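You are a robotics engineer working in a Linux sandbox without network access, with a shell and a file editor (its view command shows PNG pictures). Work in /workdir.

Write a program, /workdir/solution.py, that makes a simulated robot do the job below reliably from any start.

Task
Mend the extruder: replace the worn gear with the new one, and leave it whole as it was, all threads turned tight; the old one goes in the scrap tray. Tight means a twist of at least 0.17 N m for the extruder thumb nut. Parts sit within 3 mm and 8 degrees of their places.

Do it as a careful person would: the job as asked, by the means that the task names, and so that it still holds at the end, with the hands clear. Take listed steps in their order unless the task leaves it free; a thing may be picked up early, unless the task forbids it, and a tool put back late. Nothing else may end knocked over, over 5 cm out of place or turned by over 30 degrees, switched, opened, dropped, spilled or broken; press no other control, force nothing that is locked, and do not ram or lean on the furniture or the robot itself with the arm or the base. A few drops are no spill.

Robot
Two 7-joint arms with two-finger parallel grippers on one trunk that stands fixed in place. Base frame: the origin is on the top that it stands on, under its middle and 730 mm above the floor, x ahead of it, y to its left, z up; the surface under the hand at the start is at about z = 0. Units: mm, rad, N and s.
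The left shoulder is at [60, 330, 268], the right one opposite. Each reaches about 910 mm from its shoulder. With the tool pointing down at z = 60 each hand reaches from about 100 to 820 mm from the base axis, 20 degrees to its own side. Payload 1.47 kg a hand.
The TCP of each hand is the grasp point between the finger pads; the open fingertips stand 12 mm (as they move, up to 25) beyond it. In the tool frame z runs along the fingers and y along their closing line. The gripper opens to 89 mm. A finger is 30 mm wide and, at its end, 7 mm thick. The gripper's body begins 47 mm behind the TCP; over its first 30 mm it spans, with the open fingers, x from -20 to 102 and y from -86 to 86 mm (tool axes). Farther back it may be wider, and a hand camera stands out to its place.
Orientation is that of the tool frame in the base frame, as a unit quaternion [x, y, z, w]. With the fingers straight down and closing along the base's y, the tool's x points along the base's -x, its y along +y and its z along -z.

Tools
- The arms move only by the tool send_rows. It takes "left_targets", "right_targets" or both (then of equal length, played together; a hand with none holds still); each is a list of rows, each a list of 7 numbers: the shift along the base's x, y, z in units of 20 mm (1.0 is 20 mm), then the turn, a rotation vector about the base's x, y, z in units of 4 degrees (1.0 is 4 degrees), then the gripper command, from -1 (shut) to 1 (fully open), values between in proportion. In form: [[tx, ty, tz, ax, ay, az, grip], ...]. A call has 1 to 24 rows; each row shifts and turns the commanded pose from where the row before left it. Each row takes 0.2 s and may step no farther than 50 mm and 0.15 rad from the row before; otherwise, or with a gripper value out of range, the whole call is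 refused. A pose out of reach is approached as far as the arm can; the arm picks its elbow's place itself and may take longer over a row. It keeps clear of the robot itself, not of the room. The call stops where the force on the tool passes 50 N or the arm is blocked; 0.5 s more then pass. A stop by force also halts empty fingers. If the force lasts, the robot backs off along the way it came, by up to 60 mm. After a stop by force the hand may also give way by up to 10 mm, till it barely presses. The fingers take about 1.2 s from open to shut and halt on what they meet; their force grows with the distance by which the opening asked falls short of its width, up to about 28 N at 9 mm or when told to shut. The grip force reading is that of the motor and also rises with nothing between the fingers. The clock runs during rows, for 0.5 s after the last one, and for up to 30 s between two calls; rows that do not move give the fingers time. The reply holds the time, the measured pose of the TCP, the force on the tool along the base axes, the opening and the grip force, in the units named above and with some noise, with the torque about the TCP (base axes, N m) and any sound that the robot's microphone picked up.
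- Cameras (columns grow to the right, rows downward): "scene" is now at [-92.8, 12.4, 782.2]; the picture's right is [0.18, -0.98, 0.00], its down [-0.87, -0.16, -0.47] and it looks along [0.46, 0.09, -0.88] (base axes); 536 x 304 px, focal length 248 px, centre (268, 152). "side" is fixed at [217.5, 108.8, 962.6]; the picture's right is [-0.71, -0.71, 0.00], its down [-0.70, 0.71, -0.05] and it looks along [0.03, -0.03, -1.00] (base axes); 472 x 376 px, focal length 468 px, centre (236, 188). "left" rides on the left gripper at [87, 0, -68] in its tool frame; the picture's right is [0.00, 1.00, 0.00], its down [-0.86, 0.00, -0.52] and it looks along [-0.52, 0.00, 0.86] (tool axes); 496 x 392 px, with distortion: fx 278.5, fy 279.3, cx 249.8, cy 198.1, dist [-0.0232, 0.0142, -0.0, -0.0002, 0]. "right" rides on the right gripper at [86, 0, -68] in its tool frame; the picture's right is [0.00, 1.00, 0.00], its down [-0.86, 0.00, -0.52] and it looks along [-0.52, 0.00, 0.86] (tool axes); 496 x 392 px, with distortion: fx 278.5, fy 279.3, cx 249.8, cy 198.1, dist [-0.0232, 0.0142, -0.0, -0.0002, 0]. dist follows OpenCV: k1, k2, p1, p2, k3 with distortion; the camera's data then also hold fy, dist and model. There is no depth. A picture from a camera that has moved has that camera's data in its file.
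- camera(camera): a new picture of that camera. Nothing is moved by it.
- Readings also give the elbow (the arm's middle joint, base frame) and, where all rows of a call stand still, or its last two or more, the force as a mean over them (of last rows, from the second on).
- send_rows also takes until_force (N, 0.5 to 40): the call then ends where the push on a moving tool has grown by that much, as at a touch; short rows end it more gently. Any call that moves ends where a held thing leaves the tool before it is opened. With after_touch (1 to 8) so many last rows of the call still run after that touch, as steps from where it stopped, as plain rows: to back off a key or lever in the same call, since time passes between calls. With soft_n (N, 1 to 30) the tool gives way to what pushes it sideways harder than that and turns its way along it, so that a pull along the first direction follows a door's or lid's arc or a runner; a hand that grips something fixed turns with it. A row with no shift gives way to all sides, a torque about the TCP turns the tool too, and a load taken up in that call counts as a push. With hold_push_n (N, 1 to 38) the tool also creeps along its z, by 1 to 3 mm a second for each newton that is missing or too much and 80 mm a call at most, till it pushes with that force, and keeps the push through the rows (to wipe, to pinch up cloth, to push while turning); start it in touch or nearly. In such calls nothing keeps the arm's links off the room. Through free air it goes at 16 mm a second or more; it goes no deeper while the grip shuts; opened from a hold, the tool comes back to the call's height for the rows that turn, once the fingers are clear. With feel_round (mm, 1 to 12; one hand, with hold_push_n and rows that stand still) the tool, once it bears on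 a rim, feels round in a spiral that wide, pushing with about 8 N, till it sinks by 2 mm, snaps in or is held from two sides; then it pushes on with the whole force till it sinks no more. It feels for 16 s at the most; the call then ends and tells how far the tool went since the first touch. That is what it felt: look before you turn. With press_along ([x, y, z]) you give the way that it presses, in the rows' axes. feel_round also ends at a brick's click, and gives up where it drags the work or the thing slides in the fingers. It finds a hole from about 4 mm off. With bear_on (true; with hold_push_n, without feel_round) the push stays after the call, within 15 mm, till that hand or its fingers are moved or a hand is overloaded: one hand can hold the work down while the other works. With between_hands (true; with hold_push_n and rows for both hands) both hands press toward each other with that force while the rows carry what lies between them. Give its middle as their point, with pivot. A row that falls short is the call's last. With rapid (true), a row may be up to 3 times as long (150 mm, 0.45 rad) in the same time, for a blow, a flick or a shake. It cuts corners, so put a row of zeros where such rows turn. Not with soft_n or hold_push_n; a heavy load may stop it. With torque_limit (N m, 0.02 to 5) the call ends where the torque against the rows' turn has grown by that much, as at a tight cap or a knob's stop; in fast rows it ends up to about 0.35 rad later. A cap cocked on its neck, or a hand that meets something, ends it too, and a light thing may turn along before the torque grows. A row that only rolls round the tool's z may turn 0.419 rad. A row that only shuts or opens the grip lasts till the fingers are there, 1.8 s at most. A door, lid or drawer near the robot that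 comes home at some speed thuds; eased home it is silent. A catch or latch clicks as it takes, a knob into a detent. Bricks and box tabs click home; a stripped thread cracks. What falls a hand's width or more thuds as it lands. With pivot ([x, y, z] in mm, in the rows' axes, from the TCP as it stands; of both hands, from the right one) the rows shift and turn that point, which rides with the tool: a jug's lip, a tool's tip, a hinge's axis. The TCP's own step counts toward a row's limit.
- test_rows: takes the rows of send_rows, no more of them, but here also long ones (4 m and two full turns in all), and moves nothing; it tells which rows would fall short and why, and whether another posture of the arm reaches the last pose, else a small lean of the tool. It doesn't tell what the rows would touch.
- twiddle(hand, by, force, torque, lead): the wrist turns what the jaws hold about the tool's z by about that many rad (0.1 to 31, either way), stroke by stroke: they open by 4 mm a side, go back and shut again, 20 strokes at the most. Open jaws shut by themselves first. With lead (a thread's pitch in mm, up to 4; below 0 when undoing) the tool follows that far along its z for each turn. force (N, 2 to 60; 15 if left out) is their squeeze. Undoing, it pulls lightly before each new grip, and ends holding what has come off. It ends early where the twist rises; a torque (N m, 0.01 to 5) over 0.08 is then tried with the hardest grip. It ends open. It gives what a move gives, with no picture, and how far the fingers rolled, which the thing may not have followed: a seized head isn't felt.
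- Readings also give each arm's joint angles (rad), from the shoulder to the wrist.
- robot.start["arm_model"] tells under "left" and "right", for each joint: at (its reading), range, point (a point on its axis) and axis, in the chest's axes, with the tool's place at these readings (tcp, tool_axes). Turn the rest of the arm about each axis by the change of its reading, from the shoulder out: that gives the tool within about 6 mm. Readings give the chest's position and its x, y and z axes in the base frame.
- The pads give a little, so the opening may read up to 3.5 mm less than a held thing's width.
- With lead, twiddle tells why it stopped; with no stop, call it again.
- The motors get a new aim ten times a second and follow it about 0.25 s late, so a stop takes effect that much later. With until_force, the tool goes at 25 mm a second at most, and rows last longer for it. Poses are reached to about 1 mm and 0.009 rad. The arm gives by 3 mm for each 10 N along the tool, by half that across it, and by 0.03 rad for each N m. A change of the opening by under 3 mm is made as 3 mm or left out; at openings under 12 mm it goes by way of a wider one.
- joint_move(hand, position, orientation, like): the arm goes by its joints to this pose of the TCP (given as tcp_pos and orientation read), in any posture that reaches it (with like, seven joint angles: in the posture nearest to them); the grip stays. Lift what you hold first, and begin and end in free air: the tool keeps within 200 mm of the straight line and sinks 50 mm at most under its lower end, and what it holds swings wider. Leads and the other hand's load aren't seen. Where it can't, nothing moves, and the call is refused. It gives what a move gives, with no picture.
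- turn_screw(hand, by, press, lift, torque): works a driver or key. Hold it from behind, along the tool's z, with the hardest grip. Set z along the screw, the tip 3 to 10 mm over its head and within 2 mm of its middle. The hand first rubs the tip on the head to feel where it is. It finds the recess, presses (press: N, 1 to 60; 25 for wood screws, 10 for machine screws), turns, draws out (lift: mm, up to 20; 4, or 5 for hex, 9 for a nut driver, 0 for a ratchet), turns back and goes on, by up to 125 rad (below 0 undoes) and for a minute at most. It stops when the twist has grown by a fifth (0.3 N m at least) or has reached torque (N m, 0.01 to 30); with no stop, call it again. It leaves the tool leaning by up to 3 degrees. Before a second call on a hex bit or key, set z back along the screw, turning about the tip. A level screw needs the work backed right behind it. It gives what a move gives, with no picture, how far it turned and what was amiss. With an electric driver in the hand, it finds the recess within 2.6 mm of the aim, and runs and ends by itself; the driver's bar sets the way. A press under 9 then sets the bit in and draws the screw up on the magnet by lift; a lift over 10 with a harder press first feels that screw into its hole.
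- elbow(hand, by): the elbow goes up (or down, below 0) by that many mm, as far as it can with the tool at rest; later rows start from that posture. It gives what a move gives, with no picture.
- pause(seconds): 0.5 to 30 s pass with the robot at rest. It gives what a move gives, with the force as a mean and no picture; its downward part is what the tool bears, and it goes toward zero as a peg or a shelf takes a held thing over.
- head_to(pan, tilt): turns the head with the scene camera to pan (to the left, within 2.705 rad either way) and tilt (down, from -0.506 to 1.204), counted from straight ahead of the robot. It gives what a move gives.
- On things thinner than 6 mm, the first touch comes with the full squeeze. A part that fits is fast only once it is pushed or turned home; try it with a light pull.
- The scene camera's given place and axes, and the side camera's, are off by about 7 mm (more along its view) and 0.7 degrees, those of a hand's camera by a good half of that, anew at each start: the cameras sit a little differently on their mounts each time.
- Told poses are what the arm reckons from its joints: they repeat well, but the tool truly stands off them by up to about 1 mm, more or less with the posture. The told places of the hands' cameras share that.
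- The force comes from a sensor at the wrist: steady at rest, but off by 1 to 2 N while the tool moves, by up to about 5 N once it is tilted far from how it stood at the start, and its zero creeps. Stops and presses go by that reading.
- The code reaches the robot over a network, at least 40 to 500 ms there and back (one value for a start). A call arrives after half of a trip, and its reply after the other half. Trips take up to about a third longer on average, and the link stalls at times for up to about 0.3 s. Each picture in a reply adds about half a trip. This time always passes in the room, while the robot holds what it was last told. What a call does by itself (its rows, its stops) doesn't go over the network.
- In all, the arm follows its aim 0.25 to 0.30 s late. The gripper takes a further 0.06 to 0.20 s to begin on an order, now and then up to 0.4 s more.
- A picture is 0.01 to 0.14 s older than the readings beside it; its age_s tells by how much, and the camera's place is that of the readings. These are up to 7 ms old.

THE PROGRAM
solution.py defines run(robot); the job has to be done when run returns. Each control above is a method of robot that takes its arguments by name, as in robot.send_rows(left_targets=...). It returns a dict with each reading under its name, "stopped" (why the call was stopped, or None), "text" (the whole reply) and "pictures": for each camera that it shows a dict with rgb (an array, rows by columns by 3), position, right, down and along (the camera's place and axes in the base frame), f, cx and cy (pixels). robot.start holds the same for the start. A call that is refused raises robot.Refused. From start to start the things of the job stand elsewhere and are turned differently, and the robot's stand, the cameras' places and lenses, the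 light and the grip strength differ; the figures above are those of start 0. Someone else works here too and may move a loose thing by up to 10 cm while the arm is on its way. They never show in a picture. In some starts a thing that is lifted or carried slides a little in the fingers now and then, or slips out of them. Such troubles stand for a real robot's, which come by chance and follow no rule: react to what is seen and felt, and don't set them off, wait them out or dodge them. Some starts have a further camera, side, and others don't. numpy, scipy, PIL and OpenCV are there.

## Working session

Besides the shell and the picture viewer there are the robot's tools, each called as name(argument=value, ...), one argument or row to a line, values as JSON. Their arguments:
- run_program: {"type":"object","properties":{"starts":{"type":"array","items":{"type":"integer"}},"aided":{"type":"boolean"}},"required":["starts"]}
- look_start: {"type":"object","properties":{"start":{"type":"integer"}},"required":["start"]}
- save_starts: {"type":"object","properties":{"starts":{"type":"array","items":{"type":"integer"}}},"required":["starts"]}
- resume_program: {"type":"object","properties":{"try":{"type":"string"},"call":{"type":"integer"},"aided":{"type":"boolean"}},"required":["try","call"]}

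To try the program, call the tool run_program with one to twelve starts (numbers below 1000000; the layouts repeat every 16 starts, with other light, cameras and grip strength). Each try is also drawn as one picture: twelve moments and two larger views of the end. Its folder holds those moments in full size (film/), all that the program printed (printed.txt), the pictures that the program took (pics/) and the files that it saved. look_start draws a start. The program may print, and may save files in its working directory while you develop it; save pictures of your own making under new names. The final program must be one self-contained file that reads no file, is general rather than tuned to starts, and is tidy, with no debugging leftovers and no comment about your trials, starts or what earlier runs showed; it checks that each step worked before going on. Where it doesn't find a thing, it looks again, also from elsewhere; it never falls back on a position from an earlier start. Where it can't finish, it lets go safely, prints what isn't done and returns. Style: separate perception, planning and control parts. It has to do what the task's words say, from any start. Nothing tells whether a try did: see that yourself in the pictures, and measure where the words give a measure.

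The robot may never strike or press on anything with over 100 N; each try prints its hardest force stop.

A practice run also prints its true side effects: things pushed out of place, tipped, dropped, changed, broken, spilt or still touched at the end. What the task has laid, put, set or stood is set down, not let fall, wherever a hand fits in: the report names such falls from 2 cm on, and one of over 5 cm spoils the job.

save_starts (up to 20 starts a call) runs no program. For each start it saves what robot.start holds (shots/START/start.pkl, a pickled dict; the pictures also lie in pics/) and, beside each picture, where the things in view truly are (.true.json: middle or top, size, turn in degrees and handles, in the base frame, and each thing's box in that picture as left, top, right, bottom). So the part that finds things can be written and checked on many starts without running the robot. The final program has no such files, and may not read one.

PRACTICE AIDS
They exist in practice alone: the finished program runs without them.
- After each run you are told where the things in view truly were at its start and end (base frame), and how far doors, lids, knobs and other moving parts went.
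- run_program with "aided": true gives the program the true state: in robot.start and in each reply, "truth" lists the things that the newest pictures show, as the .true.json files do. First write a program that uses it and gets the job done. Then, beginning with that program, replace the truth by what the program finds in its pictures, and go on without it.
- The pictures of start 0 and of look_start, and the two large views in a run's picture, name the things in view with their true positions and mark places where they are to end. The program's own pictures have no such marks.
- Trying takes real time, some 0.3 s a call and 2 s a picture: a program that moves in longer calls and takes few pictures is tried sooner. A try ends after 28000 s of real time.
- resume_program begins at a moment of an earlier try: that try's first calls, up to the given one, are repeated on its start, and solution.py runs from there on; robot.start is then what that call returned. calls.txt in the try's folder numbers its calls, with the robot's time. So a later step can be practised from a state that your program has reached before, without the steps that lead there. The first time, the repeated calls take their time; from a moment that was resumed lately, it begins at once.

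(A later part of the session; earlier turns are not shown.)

run_program(
  starts=[34,37,39,47,38,43,46,45,41,35,44,32],
  aided=true,
)

```text
start 34: the program ran to its end; ended at 825 s after 539 calls; force stops 0; side effects: none; picture: runs/016_start34/film.png
truly, at the start (base frame, mm): extruder motor middle [279.0, 127.0, 50.0], turned -90.0 degrees; new gear middle [342.0, 3.0, 8.0], turned -2.0 degrees; extruder cover middle [279.0, 127.0, 84.0], turned -90.0 degrees; extruder thumb nut middle [279.0, 163.0, 94.0], turned -90.0 degrees; extruder thumb nut middle [279.0, 91.0, 94.0], turned -90.0 degrees; shaft spinner middle [279.0, 127.0, 98.0], turned -90.0 degrees; scrap top [307.0, -117.0, 13.0], turned -165.0 degrees; extruder leaflet middle [579.0, 127.0, 133.0], turned -90.0 degrees; scrap tray middle [307.0, -117.0, 20.0], turned -165.0 degrees; spares kit board middle [318.0, -123.0, 9.0], turned -90.0 degrees; fixings kit board middle [298.0, 378.0, 10.0], turned -90.0 degrees; red parts tray middle [827.0, 502.0, 143.0], turned -135.0 degrees; teal t-shirt middle [317.0, -378.0, 42.0], its own corners (two of the hem, then the upper outer ends) [[222.0, -388.0, 2.0], [338.0, -365.0, 1.0], [222.0, -452.0, 10.0], [240.0, -314.0, 3.0]], the middle of its top edge [401.0, -430.0, 10.0], 11% lying open
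truly, at the end (base frame, mm): extruder motor middle [278.0, 120.0, 50.0], turned -91.0 degrees; new gear middle [278.0, 120.0, 68.0], turned -25.0 degrees; extruder cover middle [278.0, 120.0, 84.0], turned -91.0 degrees; extruder thumb nut middle [279.0, 156.0, 94.0], turned 23.0 degrees; extruder thumb nut middle [277.0, 84.0, 94.0], turned 159.0 degrees; shaft spinner middle [278.0, 120.0, 98.0], turned -91.0 degrees; worn gear middle [308.0, -121.0, 23.0], turned -90.0 degrees; scrap top [307.0, -117.0, 13.0], turned -165.0 degrees; scrap tray middle [307.0, -117.0, 20.0], turned -165.0 degrees; spares kit board middle [318.0, -123.0, 9.0], turned -90.0 degrees; orange cloth middle [299.0, 609.0, 13.0], its own corners [[205.0, 715.0, 1.0], [213.0, 515.0, 1.0], [399.0, 520.0, 1.0], [372.0, 700.0, 8.0]], 40% lying open; teal t-shirt middle [317.0, -378.0, 42.0], its own corners (two of the hem, then the upper outer ends) [[222.0, -388.0, 2.0], [338.0, -365.0, 1.0], [222.0, -452.0, 10.0], [240.0, -314.0, 3.0]], the middle of its top edge [401.0, -430.0, 10.0], 11% lying open; fixings kit board middle [298.0, 378.0, 10.0], turned -90.0 degrees; extruder leaflet middle [579.0, 127.0, 133.0], turned -90.0 degrees
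824 The extruder is mended.
cpu 21 calls 539 pics 77

start 37: the program ran to its end; ended at 700 s after 525 calls; force stops 0; side effects: none; picture: runs/016_start37/film.png
truly, at the start (base frame, mm): extruder motor middle [279.0, 127.0, 50.0], turned -90.0 degrees; new gear middle [228.0, 11.0, 8.0], turned -166.0 degrees; extruder cover middle [279.0, 127.0, 84.0], turned -90.0 degrees; extruder thumb nut middle [279.0, 163.0, 94.0], turned -90.0 degrees; extruder thumb nut middle [279.0, 91.0, 94.0], turned -90.0 degrees; shaft spinner middle [279.0, 127.0, 98.0], turned -90.0 degrees; scrap top [396.0, -113.0, 13.0], turned -38.0 degrees; scrap tray middle [396.0, -113.0, 20.0], turned -38.0 degrees; extruder leaflet middle [579.0, 127.0, 133.0], turned -90.0 degrees; spares kit board middle [318.0, -123.0, 9.0], turned -90.0 degrees; fixings kit board middle [288.0, 362.0, 10.0], turned -62.0 degrees; teal t-shirt middle [317.0, -378.0, 42.0], its own corners (two of the hem, then the upper outer ends) [[222.0, -388.0, 2.0], [338.0, -365.0, 1.0], [222.0, -452.0, 10.0], [240.0, -314.0, 3.0]], the middle of its top edge [401.0, -430.0, 10.0], 11% lying open
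truly, at the end (base frame, mm): extruder motor middle [279.0, 127.0, 50.0], turned -90.0 degrees; new gear middle [279.0, 127.0, 68.0], turned -143.0 degrees; extruder cover middle [279.0, 127.0, 84.0], turned -90.0 degrees; extruder thumb nut middle [279.0, 163.0, 94.0], turned 84.0 degrees; extruder thumb nut middle [279.0, 91.0, 94.0], turned 54.0 degrees; shaft spinner middle [279.0, 127.0, 98.0], turned -90.0 degrees; worn gear middle [389.0, -122.0, 23.0], turned -120.0 degrees; scrap top [396.0, -113.0, 13.0], turned -38.0 degrees; scrap tray middle [396.0, -113.0, 20.0], turned -38.0 degrees; spares kit board middle [318.0, -123.0, 9.0], turned -90.0 degrees; orange cloth middle [299.0, 609.0, 13.0], its own corners [[205.0, 715.0, 1.0], [213.0, 515.0, 1.0], [399.0, 520.0, 1.0], [372.0, 700.0, 8.0]], 40% lying open; extruder leaflet middle [579.0, 127.0, 133.0], turned -90.0 degrees; teal t-shirt middle [317.0, -378.0, 42.0], its own corners (two of the hem, then the upper outer ends) [[222.0, -388.0, 2.0], [338.0, -365.0, 1.0], [222.0, -452.0, 10.0], [240.0, -314.0, 3.0]], the middle of its top edge [401.0, -430.0, 10.0], 11% lying open; fixings kit board middle [288.0, 362.0, 10.0], turned -62.0 degrees
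34 Setback: the new gear was not where it had been.
700 The extruder is mended.
cpu 22 calls 525 pics 83

start 39: the program ran to its end; ended at 825 s after 723 calls; force stops 0; side effects: none; picture: runs/016_start39/film.png
truly, at the start (base frame, mm): extruder motor middle [279.0, 127.0, 50.0], turned -90.0 degrees; new gear middle [253.0, 4.0, 8.0], turned -175.0 degrees; extruder cover middle [279.0, 127.0, 84.0], turned -90.0 degrees; extruder thumb nut middle [279.0, 163.0, 94.0], turned -90.0 degrees; extruder thumb nut middle [279.0, 91.0, 94.0], turned -90.0 degrees; shaft spinner middle [279.0, 127.0, 98.0], turned -90.0 degrees; scrap top [384.0, -104.0, 13.0], turned 116.0 degrees; scrap tray middle [384.0, -104.0, 20.0], turned 116.0 degrees; spares kit board middle [318.0, -123.0, 9.0], turned -90.0 degrees; fixings kit board middle [298.0, 378.0, 10.0], turned -90.0 degrees; extruder leaflet middle [579.0, 127.0, 133.0], turned -90.0 degrees; orange cloth middle [299.0, 609.0, 13.0], its own corners [[205.0, 715.0, 1.0], [213.0, 515.0, 1.0], [399.0, 520.0, 1.0], [372.0, 700.0, 8.0]], 40% lying open; teal t-shirt middle [317.0, -378.0, 42.0], its own corners (two of the hem, then the upper outer ends) [[222.0, -388.0, 2.0], [338.0, -365.0, 1.0], [222.0, -452.0, 10.0], [240.0, -314.0, 3.0]], the middle of its top edge [401.0, -430.0, 10.0], 11% lying open
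truly, at the end (base frame, mm): extruder motor middle [279.0, 127.0, 50.0], turned -90.0 degrees; new gear middle [278.0, 127.0, 68.0], turned 157.0 degrees; extruder cover middle [278.0, 127.0, 84.0], turned -90.0 degrees; extruder thumb nut middle [401.0, 210.0, 7.0], turned 13.0 degrees; extruder thumb nut middle [191.0, -10.0, 7.0], turned 16.0 degrees; shaft spinner middle [411.0, 71.0, 8.0], turned -120.0 degrees; worn gear middle [385.0, -107.0, 23.0], turned -80.0 degrees; scrap top [384.0, -104.0, 13.0], turned 116.0 degrees; teal t-shirt middle [317.0, -378.0, 42.0], its own corners (two of the hem, then the upper outer ends) [[222.0, -388.0, 2.0], [338.0, -365.0, 1.0], [222.0, -452.0, 10.0], [240.0, -314.0, 3.0]], the middle of its top edge [401.0, -430.0, 10.0], 11% lying open; orange cloth middle [299.0, 609.0, 13.0], its own corners [[205.0, 715.0, 1.0], [213.0, 515.0, 1.0], [399.0, 520.0, 1.0], [372.0, 700.0, 8.0]], 40% lying open; spares kit board middle [318.0, -123.0, 9.0], turned -90.0 degrees; scrap tray middle [384.0, -104.0, 20.0], turned 116.0 degrees; fixings kit board middle [298.0, 378.0, 10.0], turned -90.0 degrees
438 Setback: the thumb nut 1 was not where it had been.
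484 Setback: the thumb nut 1 was not where it had been.
530 Setback: the thumb nut 1 is nowhere to be seen.
574 Setback: the thumb nut 1 is nowhere to be seen.
616 Setback: the thumb nut 1 is nowhere to be seen.
628 Setback: the right hand was stopped on its way (stopped in row 19 (right hand): the arm was blocked (forearm on something outside); the commanded pose is now the measured one).
673 Setback: the thumb nut 1 is nowhere to be seen.
724 Setback: the thumb nut 1 is nowhere to be seen.
778 Setback: the thumb nut 1 is nowhere to be seen.
825 Setback: the thumb nut 1 is nowhere to be seen.
825 Not done: fit the thumb nut 1; fit the thumb nut 2; fit the spinner; see that the worn gear is still in the tray.
cpu 38 calls 723 pics 180

start 47: the program ran to its end; ended at 739 s after 483 calls; force stops 0; side effects: none; picture: runs/016_start47/film.png
truly, at the start (base frame, mm): extruder motor middle [157.0, 77.0, 50.0], turned -47.0 degrees; new gear middle [401.0, -71.0, 19.0], turned 75.0 degrees; extruder cover middle [157.0, 77.0, 84.0], turned -47.0 degrees; extruder thumb nut middle [133.0, 103.0, 94.0], turned -47.0 degrees; extruder thumb nut middle [182.0, 50.0, 94.0], turned -47.0 degrees; shaft spinner middle [157.0, 77.0, 98.0], turned -47.0 degrees; scrap top [337.0, -142.0, 13.0], turned 38.0 degrees; scrap tray middle [337.0, -142.0, 20.0], turned 38.0 degrees; spares kit board middle [318.0, -123.0, 9.0], turned -90.0 degrees; fixings kit board middle [286.0, 262.0, 10.0], turned -92.0 degrees; extruder leaflet middle [625.0, 88.0, 133.0], turned -90.0 degrees; teal t-shirt middle [317.0, -378.0, 42.0], its own corners (two of the hem, then the upper outer ends) [[222.0, -388.0, 2.0], [338.0, -365.0, 1.0], [222.0, -452.0,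 10.0], [240.0, -314.0, 3.0]], the middle of its top edge [401.0, -430.0, 10.0], 11% lying open
truly, at the end (base frame, mm): extruder motor middle [160.0, 72.0, 50.0], turned -47.0 degrees; new gear middle [160.0, 72.0, 68.0], turned 88.0 degrees; extruder cover middle [160.0, 71.0, 84.0], turned -47.0 degrees; extruder thumb nut middle [135.0, 98.0, 94.0], turned 96.0 degrees; extruder thumb nut middle [184.0, 45.0, 94.0], turned 82.0 degrees; shaft spinner middle [160.0, 72.0, 98.0], turned -47.0 degrees; worn gear middle [340.0, -144.0, 23.0], turned -60.0 degrees; scrap top [337.0, -142.0, 13.0], turned 38.0 degrees; scrap tray middle [337.0, -142.0, 20.0], turned 38.0 degrees; spares kit board middle [318.0, -123.0, 9.0], turned -90.0 degrees; orange cloth middle [299.0, 609.0, 13.0], its own corners [[205.0, 715.0, 1.0], [213.0, 515.0, 1.0], [399.0, 520.0, 1.0], [372.0, 700.0, 8.0]], 40% lying open; teal t-shirt middle [317.0, -378.0, 42.0], its own corners (two of the hem, then the upper outer ends) [[222.0, -388.0, 2.0], [338.0, -365.0, 1.0], [222.0, -452.0, 10.0], [240.0, -314.0, 3.0]], the middle of its top edge [401.0, -430.0, 10.0], 11% lying open; extruder leaflet middle [625.0, 88.0, 133.0], turned -90.0 degrees
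482 Setback: the thumb nut 1 slid in the fingers.
738 The extruder is mended.
cpu 20 calls 483 pics 73

start 38: the program ran to its end; ended at 787 s after 524 calls; force stops 0; side effects: none; picture: runs/016_start38/film.png
truly, at the start (base frame, mm): extruder motor middle [151.0, 51.0, 50.0], turned -73.0 degrees; new gear middle [244.0, -21.0, 19.0], turned 26.0 degrees; extruder cover middle [151.0, 51.0, 84.0], turned -73.0 degrees; extruder thumb nut middle [140.0, 85.0, 94.0], turned -73.0 degrees; extruder thumb nut middle [161.0, 16.0, 94.0], turned -73.0 degrees; shaft spinner middle [151.0, 51.0, 98.0], turned -73.0 degrees; scrap top [313.0, -82.0, 13.0], turned -48.0 degrees; scrap tray middle [313.0, -82.0, 20.0], turned -48.0 degrees; spares kit board middle [318.0, -123.0, 9.0], turned -90.0 degrees; teal t-shirt middle [317.0, -378.0, 42.0], its own corners (two of the hem, then the upper outer ends) [[222.0, -388.0, 2.0], [338.0, -365.0, 1.0], [222.0, -452.0, 10.0], [240.0, -314.0, 3.0]], the middle of its top edge [401.0, -430.0, 10.0], 11% lying open; extruder leaflet middle [607.0, 123.0, 133.0], turned -108.0 degrees; fixings kit board middle [315.0, 355.0, 10.0], turned -91.0 degrees
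truly, at the end (base frame, mm): extruder motor middle [151.0, 50.0, 50.0], turned -73.0 degrees; new gear middle [151.0, 50.0, 68.0], turned 174.0 degrees; extruder cover middle [151.0, 51.0, 84.0], turned -73.0 degrees; extruder thumb nut middle [141.0, 85.0, 94.0], turned 71.0 degrees; extruder thumb nut middle [161.0, 16.0, 94.0], turned -34.0 degrees; shaft spinner middle [151.0, 50.0, 98.0], turned -75.0 degrees; worn gear middle [310.0, -84.0, 23.0], turned -120.0 degrees; scrap top [313.0, -82.0, 13.0], turned -48.0 degrees; scrap tray middle [313.0, -82.0, 20.0], turned -48.0 degrees; spares kit board middle [318.0, -123.0, 9.0], turned -90.0 degrees; orange cloth middle [299.0, 609.0, 13.0], its own corners [[205.0, 715.0, 1.0], [213.0, 515.0, 1.0], [399.0, 520.0, 1.0], [372.0, 700.0, 8.0]], 40% lying open; teal t-shirt middle [317.0, -378.0, 42.0], its own corners (two of the hem, then the upper outer ends) [[222.0, -388.0, 2.0], [338.0, -365.0, 1.0], [222.0, -452.0, 10.0], [240.0, -314.0, 3.0]], the middle of its top edge [401.0, -430.0, 10.0], 11% lying open; extruder leaflet middle [607.0, 123.0, 133.0], turned -108.0 degrees; fixings kit board middle [315.0, 355.0, 10.0], turned -91.0 degrees
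401 Setback: the right hand was stopped on its way (stopped in row 6 (right hand): the held thing left the tool; the commanded pose is now the measured one).
787 The extruder is mended.
cpu 20 calls 524 pics 76

start 43: the program ran to its end; ended at 702 s after 471 calls; force stops 0; side effects: none; picture: runs/016_start43/film.png
truly, at the start (base frame, mm): extruder motor middle [172.0, 90.0, 50.0], turned -38.0 degrees; new gear middle [431.0, -110.0, 10.0], turned -52.0 degrees; extruder cover middle [172.0, 90.0, 84.0], turned -38.0 degrees; extruder thumb nut middle [143.0, 112.0, 94.0], turned -38.0 degrees; extruder thumb nut middle [200.0, 68.0, 94.0], turned -38.0 degrees; shaft spinner middle [172.0, 90.0, 98.0], turned -38.0 degrees; worn gear middle [172.0, 90.0, 68.0], turned -38.0 degrees; scrap top [265.0, -74.0, 13.0], turned 159.0 degrees; spares kit board middle [318.0, -123.0, 9.0], turned -90.0 degrees; scrap tray middle [265.0, -74.0, 20.0], turned 159.0 degrees; fixings kit board middle [312.0, 333.0, 10.0], turned -98.0 degrees; extruder leaflet middle [607.0, 110.0, 133.0], turned -93.0 degrees; teal t-shirt middle [317.0, -378.0, 42.0], its own corners (two of the hem, then the upper outer ends) [[222.0, -388.0, 2.0], [338.0, -365.0, 1.0], [222.0, -452.0, 10.0], [240.0, -314.0, 3.0]], the middle of its top edge [401.0, -430.0, 10.0], 11% lying open; orange cloth middle [299.0, 609.0, 13.0], its own corners [[205.0, 715.0, 1.0], [213.0, 515.0, 1.0], [399.0, 520.0, 1.0], [372.0, 700.0, 8.0]], 40% lying open
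truly, at the end (base frame, mm): extruder motor middle [172.0, 90.0, 50.0], turned -39.0 degrees; new gear middle [172.0, 90.0, 68.0], turned 14.0 degrees; extruder cover middle [173.0, 90.0, 84.0], turned -39.0 degrees; extruder thumb nut middle [144.0, 112.0, 94.0], turned 109.0 degrees; extruder thumb nut middle [200.0, 67.0, 94.0], turned 75.0 degrees; shaft spinner middle [172.0, 90.0, 98.0], turned -51.0 degrees; worn gear middle [266.0, -80.0, 23.0], turned -90.0 degrees; scrap top [265.0, -74.0, 13.0], turned 159.0 degrees; scrap tray middle [265.0, -74.0, 20.0], turned 159.0 degrees; spares kit board middle [318.0, -123.0, 9.0], turned -90.0 degrees; orange cloth middle [299.0, 609.0, 13.0], its own corners [[205.0, 715.0, 1.0], [213.0, 515.0, 1.0], [399.0, 520.0, 1.0], [372.0, 700.0, 8.0]], 40% lying open; teal t-shirt middle [317.0, -378.0, 42.0], its own corners (two of the hem, then the upper outer ends) [[222.0, -388.0, 2.0], [338.0, -365.0, 1.0], [222.0, -452.0, 10.0], [240.0, -314.0, 3.0]], the middle of its top edge [401.0, -430.0, 10.0], 11% lying open; fixings kit board middle [312.0, 333.0, 10.0], turned -98.0 degrees; extruder leaflet middle [607.0, 110.0, 133.0], turned -93.0 degrees
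546 Setback: the thumb nut 2 was not where it had been.
702 The extruder is mended.
cpu 22 calls 471 pics 75

start 46: the program ran to its end; ended at 70 s after 120 calls; force stops 0; side effects: none; picture: runs/016_start46/film.png
truly, at the start (base frame, mm): extruder motor middle [188.0, 143.0, 50.0], turned -139.0 degrees; new gear middle [200.0, -38.0, 10.0], turned -44.0 degrees; extruder cover middle [188.0, 143.0, 84.0], turned -139.0 degrees; extruder thumb nut middle [215.0, 167.0, 94.0], turned -139.0 degrees; extruder thumb nut middle [161.0, 120.0, 94.0], turned -139.0 degrees; shaft spinner middle [188.0, 143.0, 98.0], turned -139.0 degrees; scrap top [342.0, -109.0, 13.0], turned 57.0 degrees; fixings kit board middle [298.0, 378.0, 10.0], turned -90.0 degrees; extruder leaflet middle [598.0, 145.0, 133.0], turned -74.0 degrees; orange cloth middle [299.0, 609.0, 13.0], its own corners [[205.0, 715.0, 1.0], [213.0, 515.0, 1.0], [399.0, 520.0, 1.0], [372.0, 700.0, 8.0]], 40% lying open; scrap tray middle [342.0, -109.0, 20.0], turned 57.0 degrees; spares kit board middle [318.0, -123.0, 9.0], turned -90.0 degrees
truly, at the end (base frame, mm): extruder motor middle [188.0, 143.0, 50.0], turned -139.0 degrees; new gear middle [200.0, -38.0, 10.0], turned -44.0 degrees; extruder cover middle [188.0, 143.0, 84.0], turned -139.0 degrees; extruder thumb nut middle [215.0, 167.0, 94.0], turned -139.0 degrees; extruder thumb nut middle [161.0, 120.0, 94.0], turned -139.0 degrees; shaft spinner middle [188.0, 143.0, 98.0], turned -139.0 degrees; scrap top [342.0, -109.0, 13.0], turned 57.0 degrees; orange cloth middle [299.0, 609.0, 13.0], its own corners [[205.0, 715.0, 1.0], [213.0, 515.0, 1.0], [399.0, 520.0, 1.0], [372.0, 700.0, 8.0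]], 40% lying open; fixings kit board middle [298.0, 378.0, 10.0], turned -90.0 degrees; scrap tray middle [342.0, -109.0, 20.0], turned 57.0 degrees; spares kit board middle [318.0, -123.0, 9.0], turned -90.0 degrees; extruder leaflet middle [598.0, 145.0, 133.0], turned -74.0 degrees
53 Setback: the close views of the extruder do not agree.
55 Setback: the right hand was stopped on its way (out of reach).
56 Setback: the right hand was stopped on its way (out of reach).
57 Setback: the right hand was stopped on its way (out of reach).
58 Setback: the right hand was stopped on its way (out of reach).
58 Setback: the right hand was stopped on its way (out of reach).
59 Setback: the right hand was stopped on its way (out of reach).
60 Setback: the right hand was stopped on its way (out of reach).
61 Setback: the right hand was stopped on its way (out of reach).
62 Setback: the right hand was stopped on its way (out of reach).
62 Setback: the right hand was stopped on its way (out of reach).
63 Setback: the right hand was stopped on its way (out of reach).
64 Setback: the right hand was stopped on its way (out of reach).
65 Setback: the right hand was stopped on its way (out of reach).
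66 Setback: the right hand was stopped on its way (out of reach).
67 Setback: the right hand was stopped on its way (out of reach).
68 Setback: the right hand was stopped on its way (out of reach).
68 Setback: the right hand was stopped on its way (out of reach).
69 Setback: the right hand was stopped on its way (out of reach).
70 Setback: the right hand was stopped on its way (out of reach).
70 Not done: find the extruder, the tray and the new gear; have the new gear standing ready; take off the spinner; take off the thumb nut 1; take off the thumb nut 2; take off the cover; put the worn gear in the scrap tray; fit the new gear; fit the cover; fit the thumb nut 1; fit the thumb nut 2; fit the spinner; see that the worn gear is still in the tray.
cpu 4 calls 120 pics 8

start 45: the program ran to its end; ended at 758 s after 548 calls; force stops 0; side effects: none; picture: runs/016_start45/film.png
truly, at the start (base frame, mm): extruder motor middle [279.0, 127.0, 50.0], turned -90.0 degrees; new gear middle [337.0, 4.0, 10.0], turned -24.0 degrees; extruder cover middle [279.0, 127.0, 84.0], turned -90.0 degrees; extruder thumb nut middle [279.0, 163.0, 94.0], turned -90.0 degrees; extruder thumb nut middle [279.0, 91.0, 94.0], turned -90.0 degrees; shaft spinner middle [279.0, 127.0, 98.0], turned -90.0 degrees; scrap top [397.0, -146.0, 13.0], turned 101.0 degrees; scrap tray middle [397.0, -146.0, 20.0], turned 101.0 degrees; fixings kit board middle [298.0, 378.0, 10.0], turned -90.0 degrees; spares kit board middle [318.0, -123.0, 9.0], turned -90.0 degrees; extruder leaflet middle [579.0, 127.0, 133.0], turned -90.0 degrees; orange cloth middle [299.0, 609.0, 13.0], its own corners [[205.0, 715.0, 1.0], [213.0, 515.0, 1.0], [399.0, 520.0, 1.0], [372.0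, 700.0, 8.0]], 40% lying open; red parts tray middle [827.0, 502.0, 143.0], turned -135.0 degrees; teal t-shirt middle [317.0, -378.0, 42.0], its own corners (two of the hem, then the upper outer ends) [[222.0, -388.0, 2.0], [338.0, -365.0, 1.0], [222.0, -452.0, 10.0], [240.0, -314.0, 3.0]], the middle of its top edge [401.0, -430.0, 10.0], 11% lying open
truly, at the end (base frame, mm): extruder motor middle [278.0, 127.0, 50.0], turned -90.0 degrees; new gear middle [279.0, 127.0, 68.0], turned 23.0 degrees; extruder cover middle [279.0, 128.0, 84.0], turned -90.0 degrees; extruder thumb nut middle [278.0, 163.0, 94.0], turned 85.0 degrees; extruder thumb nut middle [279.0, 91.0, 94.0], turned 9.0 degrees; shaft spinner middle [278.0, 127.0, 98.0], turned -90.0 degrees; worn gear middle [394.0, -148.0, 23.0], turned -150.0 degrees; scrap top [397.0, -146.0, 13.0], turned 101.0 degrees; scrap tray middle [397.0, -146.0, 20.0], turned 101.0 degrees; spares kit board middle [318.0, -123.0, 9.0], turned -90.0 degrees; orange cloth middle [299.0, 609.0, 13.0], its own corners [[205.0, 715.0, 1.0], [213.0, 515.0, 1.0], [399.0, 520.0, 1.0], [372.0, 700.0, 8.0]], 40% lying open; teal t-shirt middle [317.0, -378.0, 42.0], its own corners (two of the hem, then the upper outer ends) [[222.0, -388.0, 2.0], [338.0, -365.0, 1.0], [222.0, -452.0, 10.0], [240.0, -314.0, 3.0]], the middle of its top edge [401.0, -430.0, 10.0], 11% lying open; extruder leaflet middle [579.0, 127.0, 133.0], turned -90.0 degrees; fixings kit board middle [298.0, 378.0, 10.0], turned -90.0 degrees
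523 Setback: the thumb nut 2 was not where it had been.
694 Setback: the spinner slid in the fingers.
758 The extruder is mended.
cpu 22 calls 548 pics 85

start 41: the program ran to its end; ended at 657 s after 481 calls; force stops 0; side effects: none; picture: runs/016_start41/film.png
truly, at the start (base frame, mm): extruder motor middle [279.0, 127.0, 50.0], turned -90.0 degrees; new gear middle [311.0, -40.0, 19.0], turned -47.0 degrees; extruder cover middle [279.0, 127.0, 84.0], turned -90.0 degrees; extruder thumb nut middle [279.0, 163.0, 94.0], turned -90.0 degrees; extruder thumb nut middle [279.0, 91.0, 94.0], turned -90.0 degrees; shaft spinner middle [279.0, 127.0, 98.0], turned -90.0 degrees; scrap top [295.0, -117.0, 13.0], turned -47.0 degrees; extruder leaflet middle [579.0, 127.0, 133.0], turned -90.0 degrees; fixings kit board middle [298.0, 378.0, 10.0], turned -90.0 degrees; spares kit board middle [318.0, -123.0, 9.0], turned -90.0 degrees; scrap tray middle [295.0, -117.0, 20.0], turned -47.0 degrees
truly, at the end (base frame, mm): extruder motor middle [278.0, 127.0, 50.0], turned -90.0 degrees; new gear middle [278.0, 127.0, 68.0], turned -2.0 degrees; extruder cover middle [278.0, 127.0, 84.0], turned -90.0 degrees; extruder thumb nut middle [278.0, 163.0, 94.0], turned -127.0 degrees; extruder thumb nut middle [278.0, 91.0, 94.0], turned 148.0 degrees; shaft spinner middle [278.0, 127.0, 98.0], turned -89.0 degrees; worn gear middle [292.0, -119.0, 23.0], turned -120.0 degrees; scrap top [295.0, -117.0, 13.0], turned -47.0 degrees; scrap tray middle [295.0, -117.0, 20.0], turned -47.0 degrees; spares kit board middle [318.0, -123.0, 9.0], turned -90.0 degrees; orange cloth middle [299.0, 609.0, 13.0], its own corners [[205.0,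 715.0, 1.0], [213.0, 515.0, 1.0], [399.0, 520.0, 1.0], [372.0, 700.0, 8.0]], 40% lying open; teal t-shirt middle [317.0, -378.0, 42.0], its own corners (two of the hem, then the upper outer ends) [[222.0, -388.0, 2.0], [338.0, -365.0, 1.0], [222.0, -452.0, 10.0], [240.0, -314.0, 3.0]], the middle of its top edge [401.0, -430.0, 10.0], 11% lying open; fixings kit board middle [298.0, 378.0, 10.0], turned -90.0 degrees; extruder leaflet middle [579.0, 127.0, 133.0], turned -90.0 degrees
657 The extruder is mended.
cpu 19 calls 481 pics 68

start 35: the program ran to its end; ended at 666 s after 495 calls; force stops 0; side effects: none; picture: runs/016_start35/film.png
truly, at the start (base frame, mm): extruder motor middle [279.0, 142.0, 50.0], turned -85.0 degrees; new gear middle [393.0, -148.0, 19.0], turned -163.0 degrees; extruder cover middle [279.0, 142.0, 84.0], turned -85.0 degrees; extruder thumb nut middle [276.0, 178.0, 94.0], turned -85.0 degrees; extruder thumb nut middle [282.0, 106.0, 94.0], turned -85.0 degrees; shaft spinner middle [279.0, 142.0, 98.0], turned -85.0 degrees; scrap top [302.0, -105.0, 13.0], turned 7.0 degrees; extruder leaflet middle [578.0, 170.0, 133.0], turned -85.0 degrees; fixings kit board middle [300.0, 377.0, 10.0], turned -59.0 degrees; scrap tray middle [302.0, -105.0, 20.0], turned 7.0 degrees; spares kit board middle [326.0, -119.0, 9.0], turned -94.0 degrees; orange cloth middle [299.0, 609.0, 13.0], its own corners [[205.0, 715.0, 1.0], [213.0, 515.0, 1.0], [399.0, 520.0, 1.0], [372.0, 700.0, 8.0]], 40% lying open
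truly, at the end (base frame, mm): extruder motor middle [279.0, 141.0, 50.0], turned -84.0 degrees; new gear middle [279.0, 141.0, 68.0], turned -82.0 degrees; extruder cover middle [279.0, 141.0, 84.0], turned -85.0 degrees; extruder thumb nut middle [275.0, 177.0, 94.0], turned 3.0 degrees; extruder thumb nut middle [282.0, 105.0, 94.0], turned 45.0 degrees; shaft spinner middle [279.0, 141.0, 98.0], turned -82.0 degrees; worn gear middle [302.0, -109.0, 23.0], turned -90.0 degrees; scrap top [302.0, -105.0, 13.0], turned 7.0 degrees; scrap tray middle [302.0, -105.0, 20.0], turned 7.0 degrees; spares kit board middle [326.0, -119.0, 9.0], turned -94.0 degrees; orange cloth middle [299.0, 609.0, 13.0], its own corners [[205.0, 715.0, 1.0], [213.0, 515.0, 1.0], [399.0, 520.0, 1.0], [372.0, 700.0, 8.0]], 40% lying open; teal t-shirt middle [317.0, -378.0, 42.0], its own corners (two of the hem, then the upper outer ends) [[222.0, -388.0, 2.0], [338.0, -365.0, 1.0], [222.0, -452.0, 10.0], [240.0, -314.0, 3.0]], the middle of its top edge [401.0, -430.0, 10.0], 11% lying open; fixings kit board middle [300.0, 377.0, 10.0], turned -59.0 degrees; extruder leaflet middle [578.0, 170.0, 133.0], turned -85.0 degrees
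666 The extruder is mended.
cpu 18 calls 495 pics 70

start 44: the program ran to its end; ended at 660 s after 495 calls; force stops 0; side effects: none; picture: runs/016_start44/film.png
truly, at the start (base frame, mm): extruder motor middle [279.0, 127.0, 50.0], turned -90.0 degrees; new gear middle [203.0, 1.0, 10.0], turned 116.0 degrees; extruder cover middle [279.0, 127.0, 84.0], turned -90.0 degrees; extruder thumb nut middle [279.0, 163.0, 94.0], turned -90.0 degrees; extruder thumb nut middle [279.0, 91.0, 94.0], turned -90.0 degrees; shaft spinner middle [279.0, 127.0, 98.0], turned -90.0 degrees; scrap top [421.0, -125.0, 11.0], turned 101.0 degrees; extruder leaflet middle [579.0, 127.0, 133.0], turned -90.0 degrees; scrap tray middle [422.0, -125.0, 17.0], turned 101.0 degrees; spares kit board middle [318.0, -123.0, 9.0], turned -90.0 degrees; orange cloth middle [299.0, 609.0, 13.0], its own corners [[205.0, 715.0, 1.0], [213.0, 515.0, 1.0], [399.0, 520.0, 1.0], [372.0, 700.0, 8.0]], 40% lying open; teal t-shirt middle [317.0, -378.0, 42.0], its own corners (two of the hem, then the upper outer ends) [[222.0, -388.0, 2.0], [338.0, -365.0, 1.0], [222.0, -452.0, 10.0], [240.0, -314.0, 3.0]], the middle of its top edge [401.0, -430.0, 10.0], 11% lying open
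truly, at the end (base frame, mm): extruder motor middle [278.0, 127.0, 50.0], turned -89.0 degrees; new gear middle [278.0, 127.0, 68.0], turned 57.0 degrees; extruder cover middle [278.0, 127.0, 84.0], turned -89.0 degrees; extruder thumb nut middle [277.0, 163.0, 94.0], turned -50.0 degrees; extruder thumb nut middle [278.0, 91.0, 94.0], turned 41.0 degrees; shaft spinner middle [278.0, 127.0, 98.0], turned -88.0 degrees; worn gear middle [440.0, -152.0, 18.0], turned -102.0 degrees; scrap top [430.0, -128.0, 9.0], turned 93.0 degrees; scrap tray middle [431.0, -128.0, 16.0], turned 93.0 degrees; spares kit board middle [318.0, -123.0, 9.0], turned -90.0 degrees; orange cloth middle [299.0, 609.0, 13.0], its own corners [[205.0, 715.0, 1.0], [213.0, 515.0, 1.0], [399.0, 520.0, 1.0], [372.0, 700.0, 8.0]], 40% lying open; extruder leaflet middle [579.0, 127.0, 133.0], turned -90.0 degrees; teal t-shirt middle [317.0, -378.0, 42.0], its own corners (two of the hem, then the upper outer ends) [[222.0, -388.0, 2.0], [338.0, -365.0, 1.0], [222.0, -452.0, 10.0], [240.0, -314.0, 3.0]], the middle of its top edge [401.0, -430.0, 10.0], 11% lying open; fixings kit board middle [298.0, 378.0, 10.0], turned -90.0 degrees
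660 The extruder is mended.
cpu 19 calls 495 pics 72

start 32: the program ran to its end; ended at 699 s after 475 calls; force stops 0; side effects: none; picture: runs/016_start32/film.png
truly, at the start (base frame, mm): extruder motor middle [279.0, 127.0, 50.0], turned -90.0 degrees; new gear middle [335.0, -52.0, 19.0], turned 71.0 degrees; extruder cover middle [279.0, 127.0, 84.0], turned -90.0 degrees; extruder thumb nut middle [279.0, 163.0, 94.0], turned -90.0 degrees; extruder thumb nut middle [279.0, 91.0, 94.0], turned -90.0 degrees; shaft spinner middle [279.0, 127.0, 98.0], turned -90.0 degrees; scrap top [402.0, -144.0, 13.0], turned -68.0 degrees; scrap tray middle [402.0, -144.0, 20.0], turned -68.0 degrees; spares kit board middle [318.0, -123.0, 9.0], turned -90.0 degrees; extruder leaflet middle [579.0, 127.0, 133.0], turned -90.0 degrees; fixings kit board middle [298.0, 378.0, 10.0], turned -90.0 degrees; teal t-shirt middle [317.0, -378.0, 42.0], its own corners (two of the hem, then the upper outer ends) [[222.0, -388.0, 2.0], [338.0, -365.0, 1.0], [222.0, -452.0, 10.0], [240.0, -314.0, 3.0]], the middle of its top edge [401.0, -430.0, 10.0], 11% lying open
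truly, at the end (base frame, mm): extruder motor middle [279.0, 126.0, 50.0], turned -90.0 degrees; new gear middle [279.0, 126.0, 68.0], turned 113.0 degrees; extruder cover middle [279.0, 126.0, 84.0], turned -90.0 degrees; extruder thumb nut middle [279.0, 162.0, 94.0], turned 101.0 degrees; extruder thumb nut middle [279.0, 90.0, 94.0], turned -4.0 degrees; shaft spinner middle [279.0, 126.0, 98.0], turned -90.0 degrees; worn gear middle [401.0, -145.0, 23.0], turned -156.0 degrees; scrap top [402.0, -143.0, 13.0], turned -68.0 degrees; scrap tray middle [402.0, -143.0, 20.0], turned -68.0 degrees; spares kit board middle [318.0, -123.0, 9.0], turned -90.0 degrees; orange cloth middle [299.0, 609.0, 13.0], its own corners [[205.0, 715.0, 1.0], [213.0, 515.0, 1.0], [399.0, 520.0, 1.0], [372.0, 700.0, 8.0]], 40% lying open; teal t-shirt middle [317.0, -378.0, 42.0], its own corners (two of the hem, then the upper outer ends) [[222.0, -388.0, 2.0], [338.0, -365.0, 1.0], [222.0, -452.0, 10.0], [240.0, -314.0, 3.0]], the middle of its top edge [401.0, -430.0, 10.0], 11% lying open; extruder leaflet middle [579.0, 127.0, 133.0], turned -90.0 degrees; fixings kit board middle [298.0, 378.0, 10.0], turned -90.0 degrees
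699 The extruder is mended.
cpu 18 calls 475 pics 68
```

```bash
cd /workdir; ls; ls runs | tail -30; wc -l src/*
```

```text
build.sh
dev
m.png
m0.png
m1.png
m2.png
pics
runs
shots
solution.py
src
start0
010_start2
010_start6
011_start2
012_start17
012_start19
012_start20
012_start21
012_start23
012_start24
012_start25
012_start26
012_start27
012_start29
012_start30
012_start31
013_start23
014_start29
015_start29
016_start32
016_start34
016_start35
016_start37
016_start38
016_start39
016_start41
016_start43
016_start44
016_start45
016_start46
016_start47
   16 src/a_head.py
  254 src/b_geometry.py
  264 src/c_vision.py
  303 src/d_scene.py
  229 src/e_plan.py
  197 src/f_arm.py
  140 src/g_scout.py
  340 src/h_fitter.py
   39 src/i_job.py
 1782 total
```

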